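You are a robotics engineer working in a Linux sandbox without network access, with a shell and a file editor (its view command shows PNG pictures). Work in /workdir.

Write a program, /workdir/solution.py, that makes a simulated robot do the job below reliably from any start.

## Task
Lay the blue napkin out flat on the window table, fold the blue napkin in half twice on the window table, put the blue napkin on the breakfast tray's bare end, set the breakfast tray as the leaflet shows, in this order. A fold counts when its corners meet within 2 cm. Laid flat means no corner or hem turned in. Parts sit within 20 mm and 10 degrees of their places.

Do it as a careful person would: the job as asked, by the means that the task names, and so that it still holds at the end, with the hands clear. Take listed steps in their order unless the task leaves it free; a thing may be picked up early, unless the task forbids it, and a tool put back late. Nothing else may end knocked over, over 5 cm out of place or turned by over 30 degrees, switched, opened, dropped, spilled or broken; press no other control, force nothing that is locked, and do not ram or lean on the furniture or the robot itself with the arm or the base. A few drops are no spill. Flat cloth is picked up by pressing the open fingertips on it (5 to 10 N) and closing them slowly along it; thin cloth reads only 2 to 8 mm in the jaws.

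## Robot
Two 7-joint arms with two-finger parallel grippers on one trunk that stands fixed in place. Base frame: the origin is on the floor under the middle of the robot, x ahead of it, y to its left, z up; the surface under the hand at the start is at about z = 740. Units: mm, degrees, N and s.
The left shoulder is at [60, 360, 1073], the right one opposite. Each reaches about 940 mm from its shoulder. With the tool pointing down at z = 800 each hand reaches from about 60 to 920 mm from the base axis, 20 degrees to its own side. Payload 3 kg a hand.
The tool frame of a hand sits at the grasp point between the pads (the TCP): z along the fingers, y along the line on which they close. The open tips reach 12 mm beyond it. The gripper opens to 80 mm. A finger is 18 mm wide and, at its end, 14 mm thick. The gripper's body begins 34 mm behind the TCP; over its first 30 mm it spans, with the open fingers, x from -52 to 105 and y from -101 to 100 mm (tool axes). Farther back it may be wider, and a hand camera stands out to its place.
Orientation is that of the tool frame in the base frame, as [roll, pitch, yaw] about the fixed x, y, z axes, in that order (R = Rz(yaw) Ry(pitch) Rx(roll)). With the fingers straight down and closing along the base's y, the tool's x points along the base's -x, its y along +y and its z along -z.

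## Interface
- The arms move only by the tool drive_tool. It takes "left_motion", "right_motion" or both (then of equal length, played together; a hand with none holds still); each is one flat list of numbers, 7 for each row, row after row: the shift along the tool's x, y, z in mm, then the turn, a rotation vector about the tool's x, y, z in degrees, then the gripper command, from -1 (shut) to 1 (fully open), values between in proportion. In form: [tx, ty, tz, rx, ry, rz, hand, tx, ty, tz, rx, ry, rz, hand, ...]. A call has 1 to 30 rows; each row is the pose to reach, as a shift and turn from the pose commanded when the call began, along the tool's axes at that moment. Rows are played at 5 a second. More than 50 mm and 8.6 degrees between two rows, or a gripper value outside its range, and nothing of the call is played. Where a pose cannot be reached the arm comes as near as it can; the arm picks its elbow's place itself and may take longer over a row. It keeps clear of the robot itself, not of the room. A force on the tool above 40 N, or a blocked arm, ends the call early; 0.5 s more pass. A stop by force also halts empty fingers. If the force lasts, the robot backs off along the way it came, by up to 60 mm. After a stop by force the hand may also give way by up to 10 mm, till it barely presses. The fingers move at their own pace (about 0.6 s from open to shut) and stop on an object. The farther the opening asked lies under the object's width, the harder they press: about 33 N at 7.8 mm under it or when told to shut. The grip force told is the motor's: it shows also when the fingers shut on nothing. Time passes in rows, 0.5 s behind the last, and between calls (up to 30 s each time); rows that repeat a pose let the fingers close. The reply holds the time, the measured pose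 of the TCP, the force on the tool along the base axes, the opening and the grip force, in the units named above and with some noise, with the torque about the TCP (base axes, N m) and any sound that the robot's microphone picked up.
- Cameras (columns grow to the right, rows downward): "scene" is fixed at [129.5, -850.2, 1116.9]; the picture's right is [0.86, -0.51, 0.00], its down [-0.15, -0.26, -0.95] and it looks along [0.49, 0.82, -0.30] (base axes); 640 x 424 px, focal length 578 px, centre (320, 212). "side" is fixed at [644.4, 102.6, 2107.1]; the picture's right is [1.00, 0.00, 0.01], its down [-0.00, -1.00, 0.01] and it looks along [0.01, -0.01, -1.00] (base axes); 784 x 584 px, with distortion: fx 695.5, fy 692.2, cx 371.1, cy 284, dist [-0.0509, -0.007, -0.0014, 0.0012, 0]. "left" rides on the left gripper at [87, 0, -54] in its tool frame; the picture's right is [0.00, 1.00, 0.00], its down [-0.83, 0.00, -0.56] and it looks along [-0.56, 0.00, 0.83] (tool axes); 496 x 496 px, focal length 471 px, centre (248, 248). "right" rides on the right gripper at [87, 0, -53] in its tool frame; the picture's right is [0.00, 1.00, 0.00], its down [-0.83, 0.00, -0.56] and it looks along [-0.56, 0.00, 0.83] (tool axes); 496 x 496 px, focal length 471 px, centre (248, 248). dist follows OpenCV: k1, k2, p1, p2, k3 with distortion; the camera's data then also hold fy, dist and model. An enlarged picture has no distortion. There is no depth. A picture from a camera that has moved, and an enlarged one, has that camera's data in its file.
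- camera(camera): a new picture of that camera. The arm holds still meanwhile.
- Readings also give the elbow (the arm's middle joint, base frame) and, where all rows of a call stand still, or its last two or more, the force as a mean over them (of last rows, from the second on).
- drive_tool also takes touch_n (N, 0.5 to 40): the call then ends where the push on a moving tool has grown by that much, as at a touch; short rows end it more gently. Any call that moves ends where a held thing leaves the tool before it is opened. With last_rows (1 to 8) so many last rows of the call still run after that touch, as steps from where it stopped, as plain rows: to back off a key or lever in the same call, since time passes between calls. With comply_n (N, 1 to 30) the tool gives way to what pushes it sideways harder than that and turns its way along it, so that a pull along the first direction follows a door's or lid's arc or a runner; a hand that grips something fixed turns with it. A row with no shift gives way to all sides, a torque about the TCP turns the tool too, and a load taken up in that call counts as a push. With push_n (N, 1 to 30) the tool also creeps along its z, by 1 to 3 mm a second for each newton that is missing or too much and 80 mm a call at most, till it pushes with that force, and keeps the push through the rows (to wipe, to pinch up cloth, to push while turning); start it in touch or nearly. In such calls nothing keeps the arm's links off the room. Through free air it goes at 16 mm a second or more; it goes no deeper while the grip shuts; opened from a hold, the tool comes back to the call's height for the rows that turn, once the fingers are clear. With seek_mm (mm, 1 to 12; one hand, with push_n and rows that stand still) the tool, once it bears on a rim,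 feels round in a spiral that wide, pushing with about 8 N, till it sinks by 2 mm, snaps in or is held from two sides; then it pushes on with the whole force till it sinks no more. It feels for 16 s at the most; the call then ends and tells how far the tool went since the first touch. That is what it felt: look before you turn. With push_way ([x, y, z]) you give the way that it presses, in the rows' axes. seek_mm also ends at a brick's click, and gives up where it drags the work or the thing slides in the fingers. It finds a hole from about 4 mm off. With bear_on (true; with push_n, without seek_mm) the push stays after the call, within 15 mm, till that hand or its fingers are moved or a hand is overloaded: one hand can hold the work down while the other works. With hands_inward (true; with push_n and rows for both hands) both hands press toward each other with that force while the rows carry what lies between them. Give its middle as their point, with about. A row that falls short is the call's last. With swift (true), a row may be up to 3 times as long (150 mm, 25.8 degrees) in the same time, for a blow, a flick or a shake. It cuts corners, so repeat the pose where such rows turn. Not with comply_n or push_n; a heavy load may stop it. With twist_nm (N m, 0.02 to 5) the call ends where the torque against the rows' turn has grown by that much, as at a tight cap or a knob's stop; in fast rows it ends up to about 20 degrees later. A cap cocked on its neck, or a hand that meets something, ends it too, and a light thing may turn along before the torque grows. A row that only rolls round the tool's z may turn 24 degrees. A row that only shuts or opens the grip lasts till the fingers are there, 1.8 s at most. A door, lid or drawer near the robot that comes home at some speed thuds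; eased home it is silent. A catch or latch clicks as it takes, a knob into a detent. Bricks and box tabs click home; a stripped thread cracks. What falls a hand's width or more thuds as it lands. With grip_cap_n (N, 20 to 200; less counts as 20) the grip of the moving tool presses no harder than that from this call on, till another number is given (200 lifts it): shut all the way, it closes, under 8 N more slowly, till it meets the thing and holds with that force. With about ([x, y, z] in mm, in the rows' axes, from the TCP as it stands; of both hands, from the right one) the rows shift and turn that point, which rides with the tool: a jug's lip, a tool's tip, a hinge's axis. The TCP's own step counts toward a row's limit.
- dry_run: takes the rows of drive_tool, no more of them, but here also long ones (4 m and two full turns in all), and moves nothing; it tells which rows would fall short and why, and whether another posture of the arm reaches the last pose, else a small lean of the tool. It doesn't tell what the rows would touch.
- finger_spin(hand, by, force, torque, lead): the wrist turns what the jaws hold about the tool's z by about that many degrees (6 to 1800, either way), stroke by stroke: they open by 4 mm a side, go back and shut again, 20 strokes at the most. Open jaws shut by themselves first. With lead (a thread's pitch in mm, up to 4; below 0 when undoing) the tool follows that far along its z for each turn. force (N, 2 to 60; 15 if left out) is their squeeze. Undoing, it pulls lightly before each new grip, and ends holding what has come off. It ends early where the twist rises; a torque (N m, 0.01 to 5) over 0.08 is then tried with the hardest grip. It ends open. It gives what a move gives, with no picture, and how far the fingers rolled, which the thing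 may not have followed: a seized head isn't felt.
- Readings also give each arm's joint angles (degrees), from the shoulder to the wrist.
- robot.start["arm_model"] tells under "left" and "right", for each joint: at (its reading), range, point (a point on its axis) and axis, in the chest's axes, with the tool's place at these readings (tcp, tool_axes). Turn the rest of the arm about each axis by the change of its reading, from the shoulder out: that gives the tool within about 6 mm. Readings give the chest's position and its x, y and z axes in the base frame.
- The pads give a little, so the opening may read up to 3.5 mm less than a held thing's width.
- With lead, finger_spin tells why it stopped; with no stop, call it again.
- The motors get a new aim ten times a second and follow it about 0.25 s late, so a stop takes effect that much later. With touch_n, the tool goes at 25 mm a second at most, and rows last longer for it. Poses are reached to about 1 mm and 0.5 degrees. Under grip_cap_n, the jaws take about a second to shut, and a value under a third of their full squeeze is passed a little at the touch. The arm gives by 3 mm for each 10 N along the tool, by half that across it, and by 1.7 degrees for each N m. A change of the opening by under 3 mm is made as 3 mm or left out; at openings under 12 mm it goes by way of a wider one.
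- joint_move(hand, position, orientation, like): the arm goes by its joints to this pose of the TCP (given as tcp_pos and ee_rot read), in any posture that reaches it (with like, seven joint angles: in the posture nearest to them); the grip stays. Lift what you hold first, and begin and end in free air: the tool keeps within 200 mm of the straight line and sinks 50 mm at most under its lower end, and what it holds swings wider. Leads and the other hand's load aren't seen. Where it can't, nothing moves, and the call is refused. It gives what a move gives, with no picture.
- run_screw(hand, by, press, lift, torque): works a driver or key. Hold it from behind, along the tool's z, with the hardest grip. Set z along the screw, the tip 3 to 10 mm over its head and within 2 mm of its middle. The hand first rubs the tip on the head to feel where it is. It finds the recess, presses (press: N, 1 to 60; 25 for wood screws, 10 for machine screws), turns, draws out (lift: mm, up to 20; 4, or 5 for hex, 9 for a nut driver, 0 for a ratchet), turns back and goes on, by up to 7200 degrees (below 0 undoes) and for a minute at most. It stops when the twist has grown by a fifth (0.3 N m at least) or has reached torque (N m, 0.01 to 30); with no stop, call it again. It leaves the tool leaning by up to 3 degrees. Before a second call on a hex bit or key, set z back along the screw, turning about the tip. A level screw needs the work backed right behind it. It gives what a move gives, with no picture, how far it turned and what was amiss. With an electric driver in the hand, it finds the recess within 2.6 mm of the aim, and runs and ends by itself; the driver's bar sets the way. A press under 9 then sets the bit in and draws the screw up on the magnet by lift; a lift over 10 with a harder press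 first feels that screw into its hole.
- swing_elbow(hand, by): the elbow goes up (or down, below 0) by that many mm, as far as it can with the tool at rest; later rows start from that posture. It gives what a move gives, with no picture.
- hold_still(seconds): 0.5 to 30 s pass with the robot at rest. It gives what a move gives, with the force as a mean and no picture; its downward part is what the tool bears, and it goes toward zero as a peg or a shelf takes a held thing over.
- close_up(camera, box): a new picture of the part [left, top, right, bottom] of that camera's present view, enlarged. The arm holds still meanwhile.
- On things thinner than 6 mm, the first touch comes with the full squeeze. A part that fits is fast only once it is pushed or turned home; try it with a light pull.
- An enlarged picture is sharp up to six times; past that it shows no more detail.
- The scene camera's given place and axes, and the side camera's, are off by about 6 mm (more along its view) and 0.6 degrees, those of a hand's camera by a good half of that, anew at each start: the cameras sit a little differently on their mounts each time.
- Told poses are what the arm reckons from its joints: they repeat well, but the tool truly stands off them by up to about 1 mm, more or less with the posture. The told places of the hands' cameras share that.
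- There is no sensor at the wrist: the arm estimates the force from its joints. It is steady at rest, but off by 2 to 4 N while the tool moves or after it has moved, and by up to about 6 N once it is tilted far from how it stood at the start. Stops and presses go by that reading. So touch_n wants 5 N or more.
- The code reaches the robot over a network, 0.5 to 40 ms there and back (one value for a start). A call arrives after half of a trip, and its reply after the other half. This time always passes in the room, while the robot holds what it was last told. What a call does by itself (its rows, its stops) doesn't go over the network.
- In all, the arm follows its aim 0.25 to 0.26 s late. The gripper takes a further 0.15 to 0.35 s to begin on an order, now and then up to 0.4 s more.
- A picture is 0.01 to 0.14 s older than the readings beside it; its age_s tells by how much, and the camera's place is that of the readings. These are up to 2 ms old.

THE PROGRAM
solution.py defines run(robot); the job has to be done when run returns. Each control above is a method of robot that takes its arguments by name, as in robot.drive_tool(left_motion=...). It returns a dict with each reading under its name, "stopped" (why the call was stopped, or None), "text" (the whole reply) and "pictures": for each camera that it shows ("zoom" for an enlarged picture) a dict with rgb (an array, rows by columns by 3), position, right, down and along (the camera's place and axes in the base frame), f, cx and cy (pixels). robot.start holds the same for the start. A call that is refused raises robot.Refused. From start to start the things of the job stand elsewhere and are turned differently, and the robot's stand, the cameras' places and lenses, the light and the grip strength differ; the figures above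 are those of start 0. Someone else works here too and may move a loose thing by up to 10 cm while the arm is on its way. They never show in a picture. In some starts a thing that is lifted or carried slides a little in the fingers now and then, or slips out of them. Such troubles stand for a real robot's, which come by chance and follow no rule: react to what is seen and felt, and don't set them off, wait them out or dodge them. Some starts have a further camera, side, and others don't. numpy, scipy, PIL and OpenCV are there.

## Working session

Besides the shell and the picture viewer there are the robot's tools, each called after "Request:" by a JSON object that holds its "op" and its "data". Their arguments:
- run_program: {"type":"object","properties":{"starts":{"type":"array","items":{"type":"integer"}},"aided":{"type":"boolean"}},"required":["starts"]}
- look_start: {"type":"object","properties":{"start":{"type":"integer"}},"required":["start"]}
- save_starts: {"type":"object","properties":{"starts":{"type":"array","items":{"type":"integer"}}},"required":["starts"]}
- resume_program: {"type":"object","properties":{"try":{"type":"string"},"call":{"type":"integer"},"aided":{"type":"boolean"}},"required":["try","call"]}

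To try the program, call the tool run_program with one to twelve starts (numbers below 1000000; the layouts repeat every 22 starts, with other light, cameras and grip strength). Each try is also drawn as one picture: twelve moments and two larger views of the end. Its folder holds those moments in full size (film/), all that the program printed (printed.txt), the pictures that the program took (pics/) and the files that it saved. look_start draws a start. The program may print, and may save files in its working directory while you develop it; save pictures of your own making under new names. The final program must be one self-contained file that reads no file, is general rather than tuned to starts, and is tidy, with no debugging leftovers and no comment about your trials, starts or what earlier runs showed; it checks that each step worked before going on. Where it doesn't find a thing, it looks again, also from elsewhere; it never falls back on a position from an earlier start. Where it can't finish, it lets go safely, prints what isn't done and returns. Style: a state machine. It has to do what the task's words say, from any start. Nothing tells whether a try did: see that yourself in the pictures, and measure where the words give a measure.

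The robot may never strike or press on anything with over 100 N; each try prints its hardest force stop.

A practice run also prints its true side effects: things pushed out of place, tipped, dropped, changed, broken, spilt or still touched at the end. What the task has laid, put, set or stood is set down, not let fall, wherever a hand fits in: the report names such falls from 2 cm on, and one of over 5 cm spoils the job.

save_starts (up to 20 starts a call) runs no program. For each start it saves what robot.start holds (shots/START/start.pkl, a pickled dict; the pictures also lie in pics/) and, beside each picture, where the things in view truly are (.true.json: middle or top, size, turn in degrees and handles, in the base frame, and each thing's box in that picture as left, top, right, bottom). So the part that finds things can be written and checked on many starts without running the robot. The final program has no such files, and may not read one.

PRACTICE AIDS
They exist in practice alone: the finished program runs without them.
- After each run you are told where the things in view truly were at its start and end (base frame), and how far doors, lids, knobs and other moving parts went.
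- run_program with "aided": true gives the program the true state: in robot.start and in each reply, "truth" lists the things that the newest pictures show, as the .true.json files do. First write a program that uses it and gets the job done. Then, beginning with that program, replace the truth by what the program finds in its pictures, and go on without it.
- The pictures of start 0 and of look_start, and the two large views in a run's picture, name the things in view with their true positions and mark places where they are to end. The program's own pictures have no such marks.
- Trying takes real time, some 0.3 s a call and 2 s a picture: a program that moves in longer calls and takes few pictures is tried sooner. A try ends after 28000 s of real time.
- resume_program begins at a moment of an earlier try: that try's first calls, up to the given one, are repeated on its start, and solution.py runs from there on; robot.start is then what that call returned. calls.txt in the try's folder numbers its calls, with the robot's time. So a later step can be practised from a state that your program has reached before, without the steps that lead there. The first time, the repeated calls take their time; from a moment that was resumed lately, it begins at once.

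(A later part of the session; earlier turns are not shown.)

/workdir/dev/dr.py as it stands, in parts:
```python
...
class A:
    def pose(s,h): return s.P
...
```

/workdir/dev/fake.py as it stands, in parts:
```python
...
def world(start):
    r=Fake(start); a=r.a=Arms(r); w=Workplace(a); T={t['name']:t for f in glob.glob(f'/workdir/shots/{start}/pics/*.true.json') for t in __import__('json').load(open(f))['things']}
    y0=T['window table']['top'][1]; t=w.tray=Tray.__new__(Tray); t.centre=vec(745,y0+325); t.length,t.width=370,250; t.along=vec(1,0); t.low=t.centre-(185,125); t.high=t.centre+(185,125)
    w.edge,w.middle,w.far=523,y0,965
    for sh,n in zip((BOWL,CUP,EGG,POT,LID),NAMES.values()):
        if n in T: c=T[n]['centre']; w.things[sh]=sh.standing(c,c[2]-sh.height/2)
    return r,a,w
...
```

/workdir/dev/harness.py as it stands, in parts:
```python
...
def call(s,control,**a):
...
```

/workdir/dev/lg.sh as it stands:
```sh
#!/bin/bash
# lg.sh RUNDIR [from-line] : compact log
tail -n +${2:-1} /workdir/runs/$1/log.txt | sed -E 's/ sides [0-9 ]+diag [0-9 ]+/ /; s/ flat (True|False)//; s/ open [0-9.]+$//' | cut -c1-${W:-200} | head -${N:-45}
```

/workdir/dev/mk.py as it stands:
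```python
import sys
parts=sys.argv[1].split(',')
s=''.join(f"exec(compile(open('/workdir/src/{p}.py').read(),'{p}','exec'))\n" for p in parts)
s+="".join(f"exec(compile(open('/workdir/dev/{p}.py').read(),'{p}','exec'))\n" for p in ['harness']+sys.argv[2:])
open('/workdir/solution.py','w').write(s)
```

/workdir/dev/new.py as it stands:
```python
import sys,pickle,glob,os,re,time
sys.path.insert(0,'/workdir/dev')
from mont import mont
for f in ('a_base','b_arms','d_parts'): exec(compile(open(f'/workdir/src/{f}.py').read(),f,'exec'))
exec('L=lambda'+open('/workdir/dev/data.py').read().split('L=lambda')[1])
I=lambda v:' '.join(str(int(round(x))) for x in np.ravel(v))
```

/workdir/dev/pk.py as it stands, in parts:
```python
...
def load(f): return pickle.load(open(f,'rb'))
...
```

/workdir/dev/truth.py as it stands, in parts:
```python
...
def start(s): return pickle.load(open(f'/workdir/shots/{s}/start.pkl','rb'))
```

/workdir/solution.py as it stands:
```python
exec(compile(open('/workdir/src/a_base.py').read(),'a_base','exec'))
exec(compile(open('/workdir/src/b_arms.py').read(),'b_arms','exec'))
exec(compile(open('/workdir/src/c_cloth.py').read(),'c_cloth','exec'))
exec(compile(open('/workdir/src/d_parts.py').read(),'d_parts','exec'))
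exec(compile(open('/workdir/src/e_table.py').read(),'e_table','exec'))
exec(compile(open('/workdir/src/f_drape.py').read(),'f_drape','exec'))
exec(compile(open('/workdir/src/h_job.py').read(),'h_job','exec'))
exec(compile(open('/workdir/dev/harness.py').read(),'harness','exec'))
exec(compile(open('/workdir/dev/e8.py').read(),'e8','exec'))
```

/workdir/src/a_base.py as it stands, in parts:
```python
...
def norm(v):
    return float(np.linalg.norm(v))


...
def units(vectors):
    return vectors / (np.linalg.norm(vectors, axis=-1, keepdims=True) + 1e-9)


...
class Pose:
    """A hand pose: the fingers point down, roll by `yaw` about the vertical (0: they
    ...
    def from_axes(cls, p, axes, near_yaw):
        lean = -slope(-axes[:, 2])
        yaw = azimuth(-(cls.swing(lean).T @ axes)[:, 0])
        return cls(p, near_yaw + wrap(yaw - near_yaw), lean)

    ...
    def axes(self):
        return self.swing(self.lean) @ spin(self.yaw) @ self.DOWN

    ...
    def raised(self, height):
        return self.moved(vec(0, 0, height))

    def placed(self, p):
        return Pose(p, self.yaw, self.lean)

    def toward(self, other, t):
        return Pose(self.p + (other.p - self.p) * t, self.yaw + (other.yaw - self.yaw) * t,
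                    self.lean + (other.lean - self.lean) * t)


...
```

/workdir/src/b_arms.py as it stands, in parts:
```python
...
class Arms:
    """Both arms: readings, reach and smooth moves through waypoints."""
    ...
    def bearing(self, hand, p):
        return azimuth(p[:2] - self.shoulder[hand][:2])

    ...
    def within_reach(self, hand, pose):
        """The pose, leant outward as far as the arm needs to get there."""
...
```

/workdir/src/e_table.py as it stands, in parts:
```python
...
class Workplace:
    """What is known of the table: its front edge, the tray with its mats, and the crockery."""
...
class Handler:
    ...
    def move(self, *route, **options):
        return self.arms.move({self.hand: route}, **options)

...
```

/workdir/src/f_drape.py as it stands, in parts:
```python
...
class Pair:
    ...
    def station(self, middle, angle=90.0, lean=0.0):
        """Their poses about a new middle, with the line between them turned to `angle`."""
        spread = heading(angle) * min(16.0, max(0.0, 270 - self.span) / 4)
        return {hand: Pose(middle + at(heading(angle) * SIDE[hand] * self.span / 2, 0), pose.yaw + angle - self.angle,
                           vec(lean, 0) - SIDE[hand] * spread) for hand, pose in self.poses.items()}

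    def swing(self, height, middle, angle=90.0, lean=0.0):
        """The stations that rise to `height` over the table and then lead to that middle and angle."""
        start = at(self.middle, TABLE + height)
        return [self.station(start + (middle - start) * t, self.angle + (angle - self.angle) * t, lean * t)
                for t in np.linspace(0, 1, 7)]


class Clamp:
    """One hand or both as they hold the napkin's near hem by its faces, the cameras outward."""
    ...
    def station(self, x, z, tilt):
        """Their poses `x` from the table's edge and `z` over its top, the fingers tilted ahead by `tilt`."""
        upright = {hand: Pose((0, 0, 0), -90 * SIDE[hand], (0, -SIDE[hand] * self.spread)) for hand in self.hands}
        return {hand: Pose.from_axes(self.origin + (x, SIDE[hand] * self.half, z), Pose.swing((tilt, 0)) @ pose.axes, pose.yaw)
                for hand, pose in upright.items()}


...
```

Request:
{"op": "resume_program", "data": {"try": "036_start20", "call": 92, "aided": true}}

```text
start 20: the program ran to its end; ended at 226 s after 33 calls; force stops 0; side effects: none; picture: runs/037_start20/film.png
truly, at the start (base frame, mm): blue napkin middle [765.0, -26.0, 758.0], its own corners [[758.0, 8.0, 741.0], [855.0, 34.0, 743.0], [709.0, -93.0, 741.0], [655.0, -81.0, 754.0]], 21% lying open; window table top [925.0, -50.0, 740.0], turned -90.0 degrees; breakfast tray's bare end top [673.0, 275.0, 747.0], turned -90.0 degrees; coffee bowl middle [765.0, -325.0, 782.0], turned -90.0 degrees; egg cup middle [790.0, -515.0, 761.0], turned -173.0 degrees; butter pot middle [575.0, -247.0, 760.0], turned -71.0 degrees; boiled egg middle [715.0, -420.0, 780.0], turned -90.0 degrees; butter pot lid middle [632.0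, -405.0, 767.0], turned -90.0 degrees; breakfast tray middle [745.0, 275.0, 750.0], turned -90.0 degrees; crockery board middle [710.0, -360.0, 751.0], turned -90.0 degrees; breakfast leaflet middle [1077.0, -12.0, 873.0], turned -87.0 degrees
truly, at the end (base frame, mm): blue napkin middle [584.0, 44.0, 751.0], its own corners [[604.0, 129.0, 741.0], [722.0, 59.0, 741.0], [724.0, 66.0, 741.0], [526.0, 108.0, 793.0]], 29% lying open; window table top [925.0, -50.0, 740.0], turned -90.0 degrees; breakfast tray's bare end top [673.0, 275.0, 747.0], turned -90.0 degrees; coffee bowl middle [765.0, -325.0, 782.0], turned -90.0 degrees; egg cup middle [790.0, -515.0, 761.0], turned -173.0 degrees; butter pot middle [575.0, -247.0, 760.0], turned -71.0 degrees; boiled egg middle [715.0, -420.0, 780.0], turned -90.0 degrees; butter pot lid middle [632.0, -405.0, 767.0], turned -90.0 degrees; breakfast tray middle [745.0, 275.0, 750.0], turned -90.0 degrees; crockery board middle [710.0, -360.0, 751.0], turned -90.0 degrees
truly, parts that move: brown carton back bottom flap turns from 90 (shut) to 0 (open) degrees: 0 at the start, 0 to 0 on the way, 0 at the end; brown carton left bottom flap turns from 90 (shut) to 0 (open) degrees: 0 at the start, 0 to 0 on the way, 0 at the end; brown carton right bottom flap turns from 90 (shut) to 0 (open) degrees: -0 at the start, -0 to -0 on the way, -0 at the end; brown carton front bottom flap turns from 90 (shut) to 0 (open) degrees: 0 at the start, 0 to 0 on the way, 0 at the end
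variant 1
fold_again: the napkin is not in sight
```

```bash
cd /workdir && dev/lg.sh 037_start20
```

```text
#0 170s edge 523.0
#1 170s LOOK 1 size 165 333 span 169 337 cuts 6 0 1 6 dent 9 c 616 -27 a-1 gaps 3 3 329 330 331 332 | 535 -191 742, 538 138 742, 535 139 741, 533 -193 741
#1 170s shove ['563 65 755 -91 12 0', '668 -153 755 119 0 0']
#5 183s shoved L[799 20 755|-180] w0.0 fz4 R[584 -90 754|30] w0.0 fz8 | 540 41 742, 872 51 741, 870 58 741, 537 42 741
#8 190s LOOK 1 size 331 165 span 341 169 cuts -1 -1 4 8 dent 5 c 708 -32 a2 gaps 3 7 330 332 333 335 | 540 41 742, 872 51 741, 870 58 741, 537 42 741
#8 190s shove ['599 -36 755 -88 0 0']
#12 198s shoved L[555 -1 753|-90] w79.9 fz6 R[471 -368 1121|-0] w79.9 fz0 | 506 79 738, 838 59 741, 837 66 741, 506 79 731
#17 210s clamped L[505 67 743|-105] w2.2 fz2 R[504 -68 742|105] w2.2 fz8 | 509 80 743, 837 59 741, 836 66 741, 505 80 743
#18 214s   NOTE ['left hand out of reach, approached as far as the arm can: row 10 (row 10: joint 6 at its end (1 is at the shoulder); short by 6.0 mm and 2.0 degrees)']
#19 215s   NOTE ['left hand out of reach, approached as far as the arm can: row 1 (row 1: joint 5, 6 at its end (1 is at the shoulder); short by 9.0 mm and 2.0 degrees)', 'right hand out of reach, app
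#19 215s dragged L[550 67 988|-93] w2.2 fz-1 R[556 -68 988|93] w2.2 fz2 | 553 80 983, 704 64 741, 703 71 741, 550 80 988
#20 216s   NOTE ['left hand out of reach, approached as far as the arm can: row 2 (row 2: joint 5, 6 at its end (1 is at the shoulder); short by 21.0 mm and 3.0 degrees)', 'right hand out of reach, ap
#20 216s over L[558 68 980|-93] w2.2 fz-1 R[563 -68 980|93] w2.2 fz1 | 560 81 975, 704 64 741, 703 71 741, 558 81 980
#21 216s SETBACK the napkin is not in sight L[558 68 980|-93] w2.2 fz-1 R[563 -68 980|93] w2.2 fz1
#23 218s   NOTE ['right hand out of reach, approached as far as the arm can: row 2 (row 2: joint 5, 6 at its end (1 is at the shoulder); short by 25.0 mm and 7.0 degrees)']
#24 219s   NOTE ['right hand out of reach, approached as far as the arm can: row 2 (row 2: joint 5, 6 at its end (1 is at the shoulder); short by 26.0 mm and 7.0 degrees)']
#25 220s   NOTE ['left hand out of reach, approached as far as the arm can: row 1 (row 1: joint 5, 6 at its end (1 is at the shoulder); short by 12.0 mm and 1.0 degrees)']
#27 222s   NOTE ['left hand out of reach, approached as far as the arm can: row 1 (row 1: joint 5, 6 at its end (1 is at the shoulder); short by 9.0 mm and 1.0 degrees)']
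#28 223s   NOTE ['left hand out of reach, approached as far as the arm can: row 1 (row 1: joint 5, 6 at its end (1 is at the shoulder); short by 4.0 mm and 2.0 degrees)']
#29 224s   NOTE ['right hand out of reach, approached as far as the arm can: row 1 (row 1: joint 5, 6 at its end (1 is at the shoulder); short by 12.0 mm and 4.0 degrees)']
#30 225s   NOTE ['left hand out of reach, approached as far as the arm can: row 1 (row 1: joint 5, 6 at its end (1 is at the shoulder); short by 4.0 mm and 2.0 degrees)']
#31 225s   NOTE ['right hand out of reach, approached as far as the arm can: row 1 (row 1: joint 5, 6 at its end (1 is at the shoulder); short by 6.0 mm and 2.0 degrees)']
#32 226s   NOTE ['left hand out of reach, approached as far as the arm can: row 1 (row 1: joint 5, 6 at its end (1 is at the shoulder); short by 4.0 mm and 2.0 degrees)']
#33 226s LOOK 1 size 151 94 span 170 129 cuts 2 -2 -23 16 dent 22 c 606 -9 a-27 gaps 7 96 136 137 209 209 | 604 129 741, 722 59 741, 724 66 741, 526 108 793
```

```bash
cd /workdir && grep NOTE runs/037_start20/log.txt | head -2 | cut -c1-600; python - <<'EOF'
import pickle,glob,numpy as np
s=pickle.load(open('/workdir/shots/0/start.pkl','rb'))
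m=s['arm_model']['left']
for k in m: print(k,np.round(m[k],2).tolist())
for f in sorted(glob.glob('/workdir/runs/037_start20/p*.pkl'))+sorted(glob.glob('/workdir/runs/036_start20/p01*.pkl')):
    n=pickle.load(open(f,'rb'))['now']; print(f[-14:],*[(n[h+'_tcp_pos'],n[h+'_joint angles'],n[h+'_elbow']) for h in('left','right')],sep='\n   ')
EOF
```

```text
#18 214s   NOTE ['left hand out of reach, approached as far as the arm can: row 10 (row 10: joint 6 at its end (1 is at the shoulder); short by 6.0 mm and 2.0 degrees)']
#19 215s   NOTE ['left hand out of reach, approached as far as the arm can: row 1 (row 1: joint 5, 6 at its end (1 is at the shoulder); short by 9.0 mm and 2.0 degrees)', 'right hand out of reach, approached as far as the arm can: row 1 (row 1: joint 5, 6 at its end (1 is at the shoulder); short by 17.0 mm and 3.0 degrees)']
at [8.01, 4.76, 3.73, 109.01, -0.35, 66.22, 11.89]
range [[-164.0, 164.0], [-99.0, 99.0], [-164.0, 164.0], [6.0, 174.0], [-164.0, 164.0], [-33.0, 179.0], [-209.0, 119.0]]
point [[60.0, 360.0, 0.0], [60.0, 360.0, 0.0], [86.0, 356.3, 314.9], [166.5, 339.6, 308.1], [543.0, 261.0, 228.9], [543.0, 261.0, 228.9], [629.2, 242.9, 121.9]]
axis [[0.0, 0.0, -1.0], [0.14, 0.99, 0.0], [-0.08, 0.01, -1.0], [0.2, 0.98, -0.01], [-0.9, 0.19, 0.4], [0.21, 0.98, 0.0], [-0.0, -0.0, 1.0]]Traceback (most recent call last):
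  File "<stdin>", line 4, in <module>
    return _wrapfunc(a, 'round', decimals=decimals, out=out)
    return _wrapit(obj, method, *args, **kwds)
    result = getattr(arr, method)(*args, **kwds)
numpy._core._exceptions._UFuncOutputCastingError: Cannot cast ufunc 'multiply' output from dtype('float64') to dtype('bool') with casting rule 'same_kind'
```

```bash
cd /workdir && python - <<'EOF'
import pickle,glob,numpy as np
for f in sorted(glob.glob('/workdir/runs/037_start20/p*.pkl'))+sorted(glob.glob('/workdir/runs/036_start20/p014*.pkl')):
    n=pickle.load(open(f,'rb'))['now']; print(f[-14:],*[(n[h+'_tcp_pos'],n[h+'_joint angles'],n[h+'_elbow']) for h in('left','right')],sep='\n   ')
EOF
```

```text
/p001_left.pkl
   ([536.5, -26.1, 1120.5], [13.4, 10.8, 27.9, 98.8, -5.6, 71.6, 43.0], [177.9, 292.1, 1369.8])
   ([469.4, -367.5, 1121.1], [10.3, -26.6, -9.9, 137.8, -5.1, 68.7, 3.7], [-5.2, -386.1, 1392.0])
/p008_left.pkl
   ([538.1, -25.7, 1120.3], [14.5, 11.0, 26.6, 98.4, -5.3, 71.8, 42.1], [179.0, 291.0, 1369.0])
   ([471.2, -367.8, 1120.9], [34.1, -30.4, -30.4, 137.1, -15.8, 70.6, 12.8], [2.1, -450.0, 1381.9])
/p021_left.pkl
   ([558.3, 67.7, 980.3], [34.2, 22.0, -9.7, 100.6, -161.7, -32.6, 100.0], [228.1, 263.0, 1336.1])
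   ([563.2, -68.4, 980.5], [33.1, 22.5, -8.9, 99.7, -161.6, -32.8, 99.3], [231.9, -264.0, 1334.0])
/p033_left.pkl
   ([553.3, 64.8, 997.4], [37.0, 19.7, -12.0, 101.5, -162.2, -32.7, 104.8], [215.9, 264.0, 1342.9])
   ([547.8, -107.1, 991.0], [30.3, 17.0, -8.8, 106.4, -162.2, -32.4, 107.9], [213.0, -284.9, 1351.0])
/p014_left.pkl
   ([622.7, 112.2, 824.8], [26.5, 39.3, -5.2, 96.7, 11.5, 61.5, -75.0], [299.1, 249.1, 1266.0])
   ([623.0, -183.1, 823.8], [5.6, 36.3, 11.7, 103.1, -2.4, 58.3, -72.2], [309.1, -318.9, 1280.0])
```

```bash
cd /workdir && cat > dev/ik.py <<'EOF'
src=open('/workdir/dev/fake.py').read().split("if __name__")[0]; exec(src)
S0=L('/workdir/shots/0/start.pkl')
class Model:
    def __init__(s,hand):
        m=S0['arm_model'][hand]; s.q0=np.array(m['at']); s.P=np.array(m['point'])+S0['chest position']; s.A=units(np.array(m['axis'],float)); s.tcp=np.array(m['tcp'])+S0['chest position']; s.R=np.array(m['tool_axes'],float).T; s.range=np.array(m['range'])
    def fk(s,q):
        R=np.eye(3); t=np.zeros(3); P=[];A=[]
        for i in range(7):
            P.append(R@s.P[i]+t); A.append(R@s.A[i])
            Q=Rotation.from_rotvec(s.A[i]*(q[i]-s.q0[i]),degrees=True).as_matrix()
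            t=R@(s.P[i]-Q@s.P[i])+t; R=R@Q
        return R@s.tcp+t,R@s.R,np.array(P),np.array(A)
    def step(s,q,pose,j3=None,n=12):
        q=np.array(q,float)
        for _ in range(n):
            p,R,P,A=s.fk(q); e=np.r_[(pose.p-p)/300,Rotation.from_matrix(pose.axes@R.T).as_rotvec()]
            J=np.c_[np.cross(A,p-P)/300,A].T
            if j3 is not None: J=np.vstack([J,np.eye(7)[2]*.3]); e=np.r_[e,np.radians(j3-q[2])*.3]
            d=np.linalg.solve(J.T@J+1e-4*np.eye(7),J.T@e); d*=min(1,.2/np.abs(d).max()); q=q+np.degrees(d)
            if np.abs(d).max()<2e-3: break
        return q
M={h:Model(h) for h in HANDS}
if __name__=='__main__':
    r,a,w=world(20)
    print(np.round(M['left'].fk([34.2,22.0,-9.7,100.6,-161.7,-32.6,100.0])[0]),np.round(M['left'].fk([26.5,39.3,-5.2,96.7,11.5,61.5,-75.0])[0]))
    stops=[(-60,80,0),(-60,80,40),(-55,-12,85),(-17,2,85),(-10,40,70),(30,190,35),(40,345,0),(-55,170,0),(290,100,0),(100,85,-18),(25,22,50)]
    for j3 in (0,45,70):
      for lane in (-40,172):
        Workplace.lane=lane
        for width in (325,165):
            c=Clamp(w,HANDS,width)
            for h in HANDS:
                q=M[h].step([-j3*.6,30,j3,110,0,50,-70],c.station(*stops[0])[h],j3,60); out=[]; lo=q.copy(); hi=q.copy()
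                for s0,s1 in zip(stops,stops[1:]):
                    for t in np.linspace(0,1,9)[1:]:
                        q=M[h].step(q,a.within_reach(h,c.station(*s0)[h].toward(c.station(*s1)[h],t)),j3); lo=np.minimum(lo,q); hi=np.maximum(hi,q)
                    out.append('%d/%d'%(q[4],q[5]))
                    if s1==stops[3]: el=M[h].fk(q)[2][3]; qq=q
                print(j3,lane,width,h[0],' '.join(out),'| min6 %d'%lo[5],'elbow',I(el),'q',I(qq))
EOF
python dev/ik.py
```

```text
[558.  68. 980.] [623. 113. 825.]
0 -40 325 l -121/24 -129/88 -134/86 -137/63 -79/13 0/64 0/35 0/65 7/61 -136/34 | min6 8 elbow 258 156 1234 q 46 46 0 136 -134 86 91
0 -40 325 r -139/22 -138/95 -144/91 -148/66 -90/7 0/62 0/33 0/59 5/58 -150/35 | min6 4 elbow 287 -194 1239 q 36 45 0 144 -144 92 95
0 -40 165 l 204/18 212/91 207/87 203/62 246/-3 377/55 389/27 377/59 386/56 557/31 | min6 -5 elbow 267 165 1234 q 43 46 0 137 207 87 -267
0 -40 165 r 203/18 212/91 207/87 203/62 245/-3 377/55 389/27 377/59 386/56 557/31 | min6 -5 elbow 267 -165 1234 q 43 46 0 137 207 88 -267
0 172 325 l -169/21 -166/107 -169/101 -171/70 -120/-3 0/62 0/32 0/55 1/56 -172/36 | min6 -3 elbow 337 310 1239 q 10 45 0 152 -169 101 93
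0 172 325 r -97/27 -118/81 -122/79 -121/59 -64/23 0/68 0/40 0/47 10/68 -114/34 | min6 16 elbow 225 -113 1210 q 56 51 0 119 -123 79 81
0 172 165 l 181/21 196/101 191/96 187/68 128/-1 18/57 31/29 19/55 24/55 180/35 | min6 -1 elbow 309 230 1240 q 28 45 0 147 192 96 -266
0 172 165 r 119/-9 159/-5 38/-84 38/-69 130/-18 192/-89 192/-99 193/-69 199/-82 153/-54 | min6 -99 elbow 247 -93 1053 q 55 79 0 100 39 -84 -90
45 -40 325 l -121/36 -197/113 -186/108 -151/82 -85/20 -2/64 -6/35 -45/72 -29/66 -139/53 | min6 19 elbow 374 450 1088 q -26 77 45 140 -187 109 43
45 -40 325 r -134/30 -213/109 -209/98 -208/70 -196/117 -263/138 -214/156 -221/108 -218/144 -188/75 | min6 16 elbow 303 -577 1044 q -52 84 43 145 -210 99 30
45 -40 165 l -144/28 -219/84 -200/91 -168/72 -105/8 15/55 19/25 -31/61 -15/53 -157/43 | min6 4 elbow 367 471 1085 q -30 77 45 138 -200 92 41
45 -40 165 r -144/28 -219/84 -200/91 -169/72 -106/8 15/55 19/25 -31/61 -15/53 -157/43 | min6 4 elbow 367 -471 1085 q -30 77 45 138 -200 92 41
45 172 325 l -161/23 -240/60 -233/60 -203/47 -178/116 -266/139 -209/160 -220/112 -222/146 -176/62 | min6 9 elbow 83 670 973 q -96 97 43 145 -233 60 19
45 172 325 r -106/46 -159/113 -159/107 -139/83 -80/36 -14/69 -22/42 -51/55 -30/72 -127/59 | min6 34 elbow 373 -282 1122 q 4 71 45 124 -160 108 54
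45 172 165 l 19/-57 -49/-89 -45/-82 -11/-88 7/-18 23/59 33/30 -29/57 -14/53 -171/38 | min6 -91 elbow 286 512 892 q -46 114 45 129 -45 -82 -165
45 172 165 r -128/34 -182/101 -179/95 -157/73 -94/19 2/54 -3/24 -34/47 -17/56 -146/46 | min6 16 elbow 383 -331 1115 q -5 72 45 127 -180 96 49
70 -40 325 l -125/57 -173/127 -219/98 -171/102 -92/32 -5/64 -18/36 -71/80 -56/80 -160/82 | min6 25 elbow 291 547 936 q -51 106 50 138 -219 99 12
70 -40 325 r -133/47 -164/122 -187/128 -188/86 -195/117 -293/100 -248/135 -246/98 -248/128 -157/71 | min6 39 elbow 339 -511 1152 q -40 66 50 157 -187 129 52
70 -40 165 l -141/51 -211/101 -221/76 -190/80 -107/23 12/54 -1/23 -58/69 -49/66 -164/62 | min6 13 elbow 280 562 941 q -55 105 52 135 -222 77 13
70 -40 165 r -141/51 -211/101 -223/74 -194/73 -190/108 -274/107 -221/138 -230/96 -226/130 -166/63 | min6 40 elbow 273 -561 929 q -56 108 53 134 -223 75 12
70 172 325 l -149/35 -231/79 -242/59 -201/62 -107/6 27/68 27/36 -71/76 -58/80 -163/52 | min6 -4 elbow 70 665 956 q -100 102 52 147 -243 59 12
70 172 325 r -119/71 -209/116 -212/106 -185/104 -238/92 -280/109 -252/119 -241/78 -244/120 -203/88 | min6 59 elbow 333 -425 906 q -28 114 60 123 -212 107 10
70 172 165 l -148/45 -230/69 -235/73 -201/62 -165/109 -283/104 -208/151 -230/103 -229/136 -164/50 | min6 35 elbow 228 632 1007 q -71 93 55 145 -235 74 17
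70 172 165 r -135/59 -222/89 -220/84 -193/80 -104/37 -15/55 -47/35 -63/55 -50/67 -164/68 | min6 31 elbow 317 -460 899 q -37 116 61 124 -220 84 7
```

```bash
cd /workdir && cat > dev/e10.py <<'EOF'
def run(robot):
    a=Arms(robot); w=Workplace(a); w.edge=524
    def J(h): q=a.now[h+'_joint angles']; return '%d/%d/%d'%(q[2],q[4],q[5])
    def home():
        for h in HANDS:
            try: a.call('joint_move',hand=h,position=[480,330*SIDE[h],1100],orientation=[180,0,180],like=[8,0,4,115,0,66,12])
            except robot.Refused as e: print('refused',e)
    stops=[(-60,80,40),(-55,-12,85),(-17,2,85),(-10,40,70),(30,190,35),(40,345,0),(-55,170,0),(290,130,0),(100,110,-18),(25,50,50)]
    for lane in (-40,57,107,172):
        Workplace.lane=lane
        for width in (325,165):
            c=Clamp(w,HANDS,width); home(); out={h:[] for h in HANDS}
            for s in stops:
                st=c.station(*s); a.move({h:[st[h]] for h in HANDS})
                for h in HANDS: out[h].append(J(h)+('!' if norm(a.pose(h).p-st[h].p)>5 else ''))
            for h in HANDS: print(lane,width,h[0],*out[h],file=open('bench.txt','a'))
            a.move({h:[a.pose(h).raised(100)] for h in HANDS})
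EOF
python dev/mk.py a_base,b_arms,c_cloth,d_parts,e_table,f_drape,h_job e10
```

```text
(no output)
```

Request:
{"op": "run_program", "data": {"starts": [20]}}

```text
start 20: the program ran to its end; ended at 253 s after 104 calls; force stops 0; side effects: none; picture: runs/038_start20/film.png
truly, at the start (base frame, mm): blue napkin middle [765.0, -26.0, 758.0], its own corners [[758.0, 8.0, 741.0], [855.0, 34.0, 743.0], [709.0, -93.0, 741.0], [655.0, -81.0, 754.0]], 21% lying open; window table top [925.0, -50.0, 740.0], turned -90.0 degrees; breakfast tray's bare end top [673.0, 275.0, 747.0], turned -90.0 degrees; coffee bowl middle [765.0, -325.0, 782.0], turned -90.0 degrees; egg cup middle [790.0, -515.0, 761.0], turned -173.0 degrees; butter pot middle [575.0, -247.0, 760.0], turned -71.0 degrees; boiled egg middle [715.0, -420.0, 780.0], turned -90.0 degrees; butter pot lid middle [632.0, -405.0, 767.0], turned -90.0 degrees; breakfast tray middle [745.0, 275.0, 750.0], turned -90.0 degrees; crockery board middle [710.0, -360.0, 751.0], turned -90.0 degrees; breakfast leaflet middle [1077.0, -12.0, 873.0], turned -87.0 degrees
truly, at the end (base frame, mm): blue napkin middle [765.0, -26.0, 758.0], its own corners [[758.0, 8.0, 741.0], [855.0, 34.0, 743.0], [709.0, -93.0, 741.0], [655.0, -81.0, 754.0]], 21% lying open; window table top [925.0, -50.0, 740.0], turned -90.0 degrees; breakfast tray's bare end top [673.0, 275.0, 747.0], turned -90.0 degrees; coffee bowl middle [765.0, -325.0, 782.0], turned -90.0 degrees; egg cup middle [790.0, -515.0, 761.0], turned -173.0 degrees; butter pot middle [575.0, -247.0, 760.0], turned -71.0 degrees; boiled egg middle [715.0, -420.0, 780.0], turned -90.0 degrees; butter pot lid middle [632.0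, -405.0, 767.0], turned -90.0 degrees; breakfast tray middle [745.0, 275.0, 750.0], turned -90.0 degrees; brown carton left bottom flap middle [788.0, -15.0, 518.0], turned to 0.0 degrees (shut 90.0, open 0.0)
truly, parts that move: brown carton back bottom flap turns from 90 (shut) to 0 (open) degrees: 0 at the start, 0 to 0 on the way, 0 at the end; brown carton right bottom flap turns from 90 (shut) to 0 (open) degrees: -0 at the start, -0 to -0 on the way, -0 at the end; brown carton left bottom flap turns from 90 (shut) to 0 (open) degrees: 0 at the start, 0 to 0 on the way, 0 at the end; brown carton front bottom flap turns from 90 (shut) to 0 (open) degrees: 0 at the start, 0 to 0 on the way, 0 at the end
```

```bash
cd /workdir && cat runs/038_start20/bench.txt; grep -c NOTE runs/038_start20/log.txt
```

```text
-40 325 l 53/-121/40 29/-151/107 25/-150/100 32/-145/75 35/-83/18 45/-2/63 51/-7/35 28/-27/72 37/-20/65 7/-134/34
-40 325 r 58/-132/36 25/-163/110 21/-159/102 23/-153/73 17/-89/8 19/1/63 21/0/33 12/-12/63 17/-5/60 28/-146/39
-40 165 l 113/142/33 119/164/30! 119/164/30! 119/163/31! 96/113/46 80/67/86 91/83/71 112/82/81 110/78/90 115/157/34
-40 165 r -111/-141/49 -120/-163/64! -125/-164/64! -128/-164/65! -118/-105/16 -85/-34/61 -100/-48/34 -89/-79/78! -98/-61/77 -114/-158/56
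57 325 l 34/-138/27 18/-157/107 14/-156/99 18/-154/71 8/-93/6 9/0/62 11/0/33 4/-4/61 8/0/60 34/-148/40
57 325 r 37/-119/34 24/-144/103 23/-146/98 29/-142/74 32/-81/19 44/-3/64 48/-10/35 28/-27/69 36/-19/65 5/-131/34
57 165 l 112/141/37 119/163/30! 119/163/30! 119/163/30! 96/113/47 80/67/86 91/84/71 112/83/81 109/79/91 115/156/34
57 165 r -110/-141/49 -119/-163/64! -125/-163/64! -128/-163/64! -117/-105/17 -85/-34/61 -100/-48/34 -90/-78/78! -99/-61/76 -114/-157/55
107 325 l -108/-141/42 -149/-164/74! -149/-164/74! -149/-163/74! -134/-101/5 -126/10/63 -120/13/33 -130/-47/69 -120/-41/71 -125/-154/45
107 325 r 32/-111/36 27/-133/76! 26/-134/80! 26/-135/74! 31/-78/24 47/-9/66 45/-15/38 28/-28/63 36/-19/68 1/-123/32
107 165 l -111/-144/43 -136/-164/54! -136/-163/55! -136/-163/55! -121/-109/9 -82/-30/60 -97/-44/32 -109/-56/70 -105/-51/70 -117/-159/49
107 165 r 40/-137/28 36/-155/64! 35/-156/68! 35/-156/68! 29/-98/6 79/-10/53 66/-17/24 40/-26/60 48/-18/56 45/-149/41
172 325 l -108/-148/39 -114/-163/48! -114/-163/47! -114/-163/47! -97/-105/17 -72/-35/72 -82/-50/46 -124/-52/70 -119/-43/72 -122/-162/43
172 325 r 27/-101/37 25/-118/55! 24/-120/58! 23/-121/60! 28/-73/30 45/-14/69 43/-20/43 27/-29/53 36/-20/71 0/-112/33
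172 165 l 111/149/39 116/163/45! 118/163/49! 118/163/48! 91/119/59 73/69/95 85/86/81 106/88/85 103/79/96 116/164/52
172 165 r 26/-128/26 27/-138/40! 27/-140/43! 26/-141/46! 20/-88/9 64/-9/54 55/-17/26 37/-24/49 45/-15/57 32/-141/37
20
```

```bash
cd /workdir && grep NOTE runs/038_start20/log.txt | cut -c1-330 | sed -n '1p;3p;9p;14p'; cat > dev/e10.py <<'EOF'
def run(robot):
    a=Arms(robot); w=Workplace(a); w.edge=524
    def J(h): q=a.now[h+'_joint angles']; return '%d/%d/%d'%(q[2],q[4],q[5])
    def station(lane,half,x,z,tilt,spread,delta):
        up={h:Pose((0,0,0),-90*SIDE[h],(0,delta-SIDE[h]*spread)) for h in HANDS}
        return {h:Pose.from_axes(vec(524+x,lane+SIDE[h]*half,TABLE+z),Pose.swing((tilt,0))@p.axes,p.yaw) for h,p in up.items()}
    def jm(h,p):
        j1=-SIDE[h]*a.bearing(h,p.p-200*p.axes[:,2])
        try: a.call('joint_move',hand=h,position=list(map(float,p.p)),orientation=list(map(float,Rotation.from_matrix(p.axes).as_euler('xyz',degrees=True))),like=[j1-5,35,10,140,-135,70,85])
        except robot.Refused as e: print('refused',e,file=open('bench.txt','a'))
    for lane,half,sp,sx in ((0,67,8,8),(0,67,2,2),(107,67,8,4),(107,67,0,-4),(172,147,0,-10),(-40,147,0,-10)):
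        a.move({h:[a.pose(h).placed(vec(480,330*SIDE[h],1000))] for h in HANDS}); d=0.1*lane; t=a.now['clock']
        for h in HANDS: jm(h,station(lane,half+60,-60,200,80,sp,d)[h])
        out={h:[I(a.now[h+'_joint angles'])+' |'] for h in HANDS}; t=a.now['clock']-t
        for s in [(-60,80,85,sp),(-55,-12,85,sp),(-17,2,85,sp),(-10,40,75,sp),(20,150,50,sx),(30,220,30,sx),(40,345,0,sp),(-55,170,0,sp),(290,130,0,sp),(100,110,-18,sp),(25,50,50,sx),(-30,130,50,sx),(-30,200,0,sp)]:
            st=station(lane,half,*s,d); a.move({h:[st[h]] for h in HANDS})
            for h in HANDS: out[h].append(J(h)+('!' if norm(a.pose(h).p-st[h].p)>5 else ''))
        for h in HANDS: print(lane,half,sp,sx,h[0],round(t),*out[h],file=open('bench.txt','a'))
EOF
```

```text
#17 42s   NOTE ["left hand out of reach, approached as far as the arm can: row 3 (row 3: the arm would meet the robot's body; short by 5.0 mm and 2.0 degrees)"]
#19 44s   NOTE ["left hand out of reach, approached as far as the arm can: row 1 (row 1: the arm would meet the robot's body; short by 7.0 mm and 2.0 degrees)"]
#56 140s   NOTE ['left hand out of reach, approached as far as the arm can: row 5 (row 5: joint 1, 5 at its end (1 is at the shoulder); short by 7.0 mm and 3.0 degrees)']
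#71 174s   NOTE ['left hand out of reach, approached as far as the arm can: row 1 (row 1: joint 1, 5 at its end (1 is at the shoulder); short by 11.0 mm and 3.0 degrees)']
```

Request:
{"op": "run_program", "data": {"starts": [20], "aided": true}}

```text
start 20: the program ran to its end; ended at 214 s after 96 calls; force stops 0; side effects: none; picture: runs/039_start20/film.png
truly, at the start (base frame, mm): blue napkin middle [765.0, -26.0, 758.0], its own corners [[758.0, 8.0, 741.0], [855.0, 34.0, 743.0], [709.0, -93.0, 741.0], [655.0, -81.0, 754.0]], 21% lying open; window table top [925.0, -50.0, 740.0], turned -90.0 degrees; breakfast tray's bare end top [673.0, 275.0, 747.0], turned -90.0 degrees; coffee bowl middle [765.0, -325.0, 782.0], turned -90.0 degrees; egg cup middle [790.0, -515.0, 761.0], turned -173.0 degrees; butter pot middle [575.0, -247.0, 760.0], turned -71.0 degrees; boiled egg middle [715.0, -420.0, 780.0], turned -90.0 degrees; butter pot lid middle [632.0, -405.0, 767.0], turned -90.0 degrees; breakfast tray middle [745.0, 275.0, 750.0], turned -90.0 degrees; crockery board middle [710.0, -360.0, 751.0], turned -90.0 degrees; breakfast leaflet middle [1077.0, -12.0, 873.0], turned -87.0 degrees
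truly, at the end (base frame, mm): blue napkin middle [765.0, -26.0, 758.0], its own corners [[758.0, 8.0, 741.0], [855.0, 34.0, 743.0], [709.0, -93.0, 741.0], [655.0, -81.0, 754.0]], 21% lying open; window table top [925.0, -50.0, 740.0], turned -90.0 degrees; breakfast tray's bare end top [673.0, 275.0, 747.0], turned -90.0 degrees; coffee bowl middle [765.0, -325.0, 782.0], turned -90.0 degrees; egg cup middle [790.0, -515.0, 761.0], turned -173.0 degrees; butter pot middle [575.0, -247.0, 760.0], turned -71.0 degrees; boiled egg middle [715.0, -420.0, 780.0], turned -90.0 degrees; butter pot lid middle [632.0, -405.0, 767.0], turned -90.0 degrees; crockery board middle [710.0, -360.0, 751.0], turned -90.0 degrees; breakfast tray middle [745.0, 275.0, 750.0], turned -90.0 degrees
truly, parts that move: brown carton front bottom flap turns from 90 (shut) to 0 (open) degrees: 0 at the start, 0 to 0 on the way, 0 at the end; brown carton left bottom flap turns from 90 (shut) to 0 (open) degrees: 0 at the start, 0 to 0 on the way, 0 at the end; brown carton back bottom flap turns from 90 (shut) to 0 (open) degrees: 0 at the start, 0 to 0 on the way, 0 at the end; brown carton right bottom flap turns from 90 (shut) to 0 (open) degrees: -0 at the start, -0 to -0 on the way, -0 at the end
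```

```bash
cd /workdir && cat runs/039_start20/bench.txt; grep NOTE runs/039_start20/log.txt | cut -c1-260 | head -8
```

```text
0 67 8 8 l 8 26 -1 15 160 -144 63 79 | 16/-141/88 13/-144/95 11/-147/90 12/-147/73 11/-131/23 12/-50/8 23/6/60 26/6/29 16/-8/64 23/0/58 26/-142/37 30/-132/31 64/-6/36
0 67 8 8 r 8 23 -1 18 160 -144 63 80 | 19/-141/89 14/-145/96 12/-148/91 15/-147/73 14/-131/24 15/-50/8 27/5/59 28/6/30 18/-10/64 25/-1/59 29/-142/38 34/-132/32 68/-8/35
0 67 2 2 l 10 23 0 20 159 -134 65 75 | 20/-133/91 16/-138/96 14/-140/91 16/-139/75 16/-120/29 19/-53/17 55/-5/63 52/-12/35 63/-62/76 70/-52/80 56/-138/58 71/-126/58 86/-57/62
0 67 2 2 r 10 27 0 16 159 -134 65 75 | 17/-132/89 14/-136/96 12/-139/90 14/-138/73 13/-119/29 16/-52/17 23/0/63 25/-2/34 17/-15/65 24/-7/63 -66/-26/-33 -76/-33/-28 -25/6/40
107 67 8 4 l 8 14 -8 16 168 -144 63 80 | 19/-140/94 14/-142/102 12/-145/96 14/-145/78 13/-122/29 11/-56/19 10/-2/64 12/-3/35 7/-9/65 11/-4/62 12/-132/38 14/-123/33 13/-4/41
107 67 8 4 r 8 65 7 -16 150 -146 59 82 | -10/-138/73 -8/-137/78 -10/-141/74 -11/-145/58 -17/-130/14 -1/-40/5 27/12/52 29/15/23 17/3/47 23/10/54 29/-138/36 33/-128/33 67/-28/31
107 67 0 -4 l 10 18 -6 15 166 -131 66 75 | 14/-126/91 11/-128/97 9/-131/92 9/-132/76 8/-108/36 8/-58/30 93/-30/75 84/-39/50 58/-66/84 66/-55/86 55/-128/67 74/-116/61 90/-54/67
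107 67 0 -4 r 10 52 8 -1 148 -134 62 74 | 0/-130/77 0/-131/81 -2/-134/77 -1/-135/62 -2/-111/24 7/-47/18 23/4/59 24/2/30 15/-5/48 22/2/60 -54/-7/-22 -63/-6/-17 -4/15/37
172 147 0 -10 l 9 -17 -11 26 172 -151 62 83 | 25/-146/101 18/-151/110 17/-152/104 21/-150/84 24/-113/42 22/-68/32 17/-16/66 17/-25/39 14/-32/65 18/-26/65 2/-122/46 2/-116/42 -2/-25/45
172 147 0 -10 r 9 46 6 2 152 -146 61 80 | 0/-140/78 0/-141/83 -2/-144/79 -1/-146/63 -4/-114/23 4/-47/16 23/12/53 26/17/24 15/2/50 22/9/55 -46/12/-25 -55/14/-20 -5/27/32
-40 147 0 -10 l 9 24 -4 13 164 -143 63 79 | 15/-139/90 12/-142/97 10/-145/92 11/-145/74 11/-111/32 12/-54/24 14/3/61 16/4/32 9/-4/66 14/1/61 -63/-18/-25 -74/-21/-19 -44/9/38
-40 147 0 -10 r 9 17 -8 11 169 -145 63 80 | 17/-138/94 13/-142/101 11/-144/96 12/-145/78 12/-111/36 11/-58/28 8/-3/64 10/-5/35 6/-9/64 10/-5/63 -35/-121/24 -41/-112/32 -42/-7/41
```

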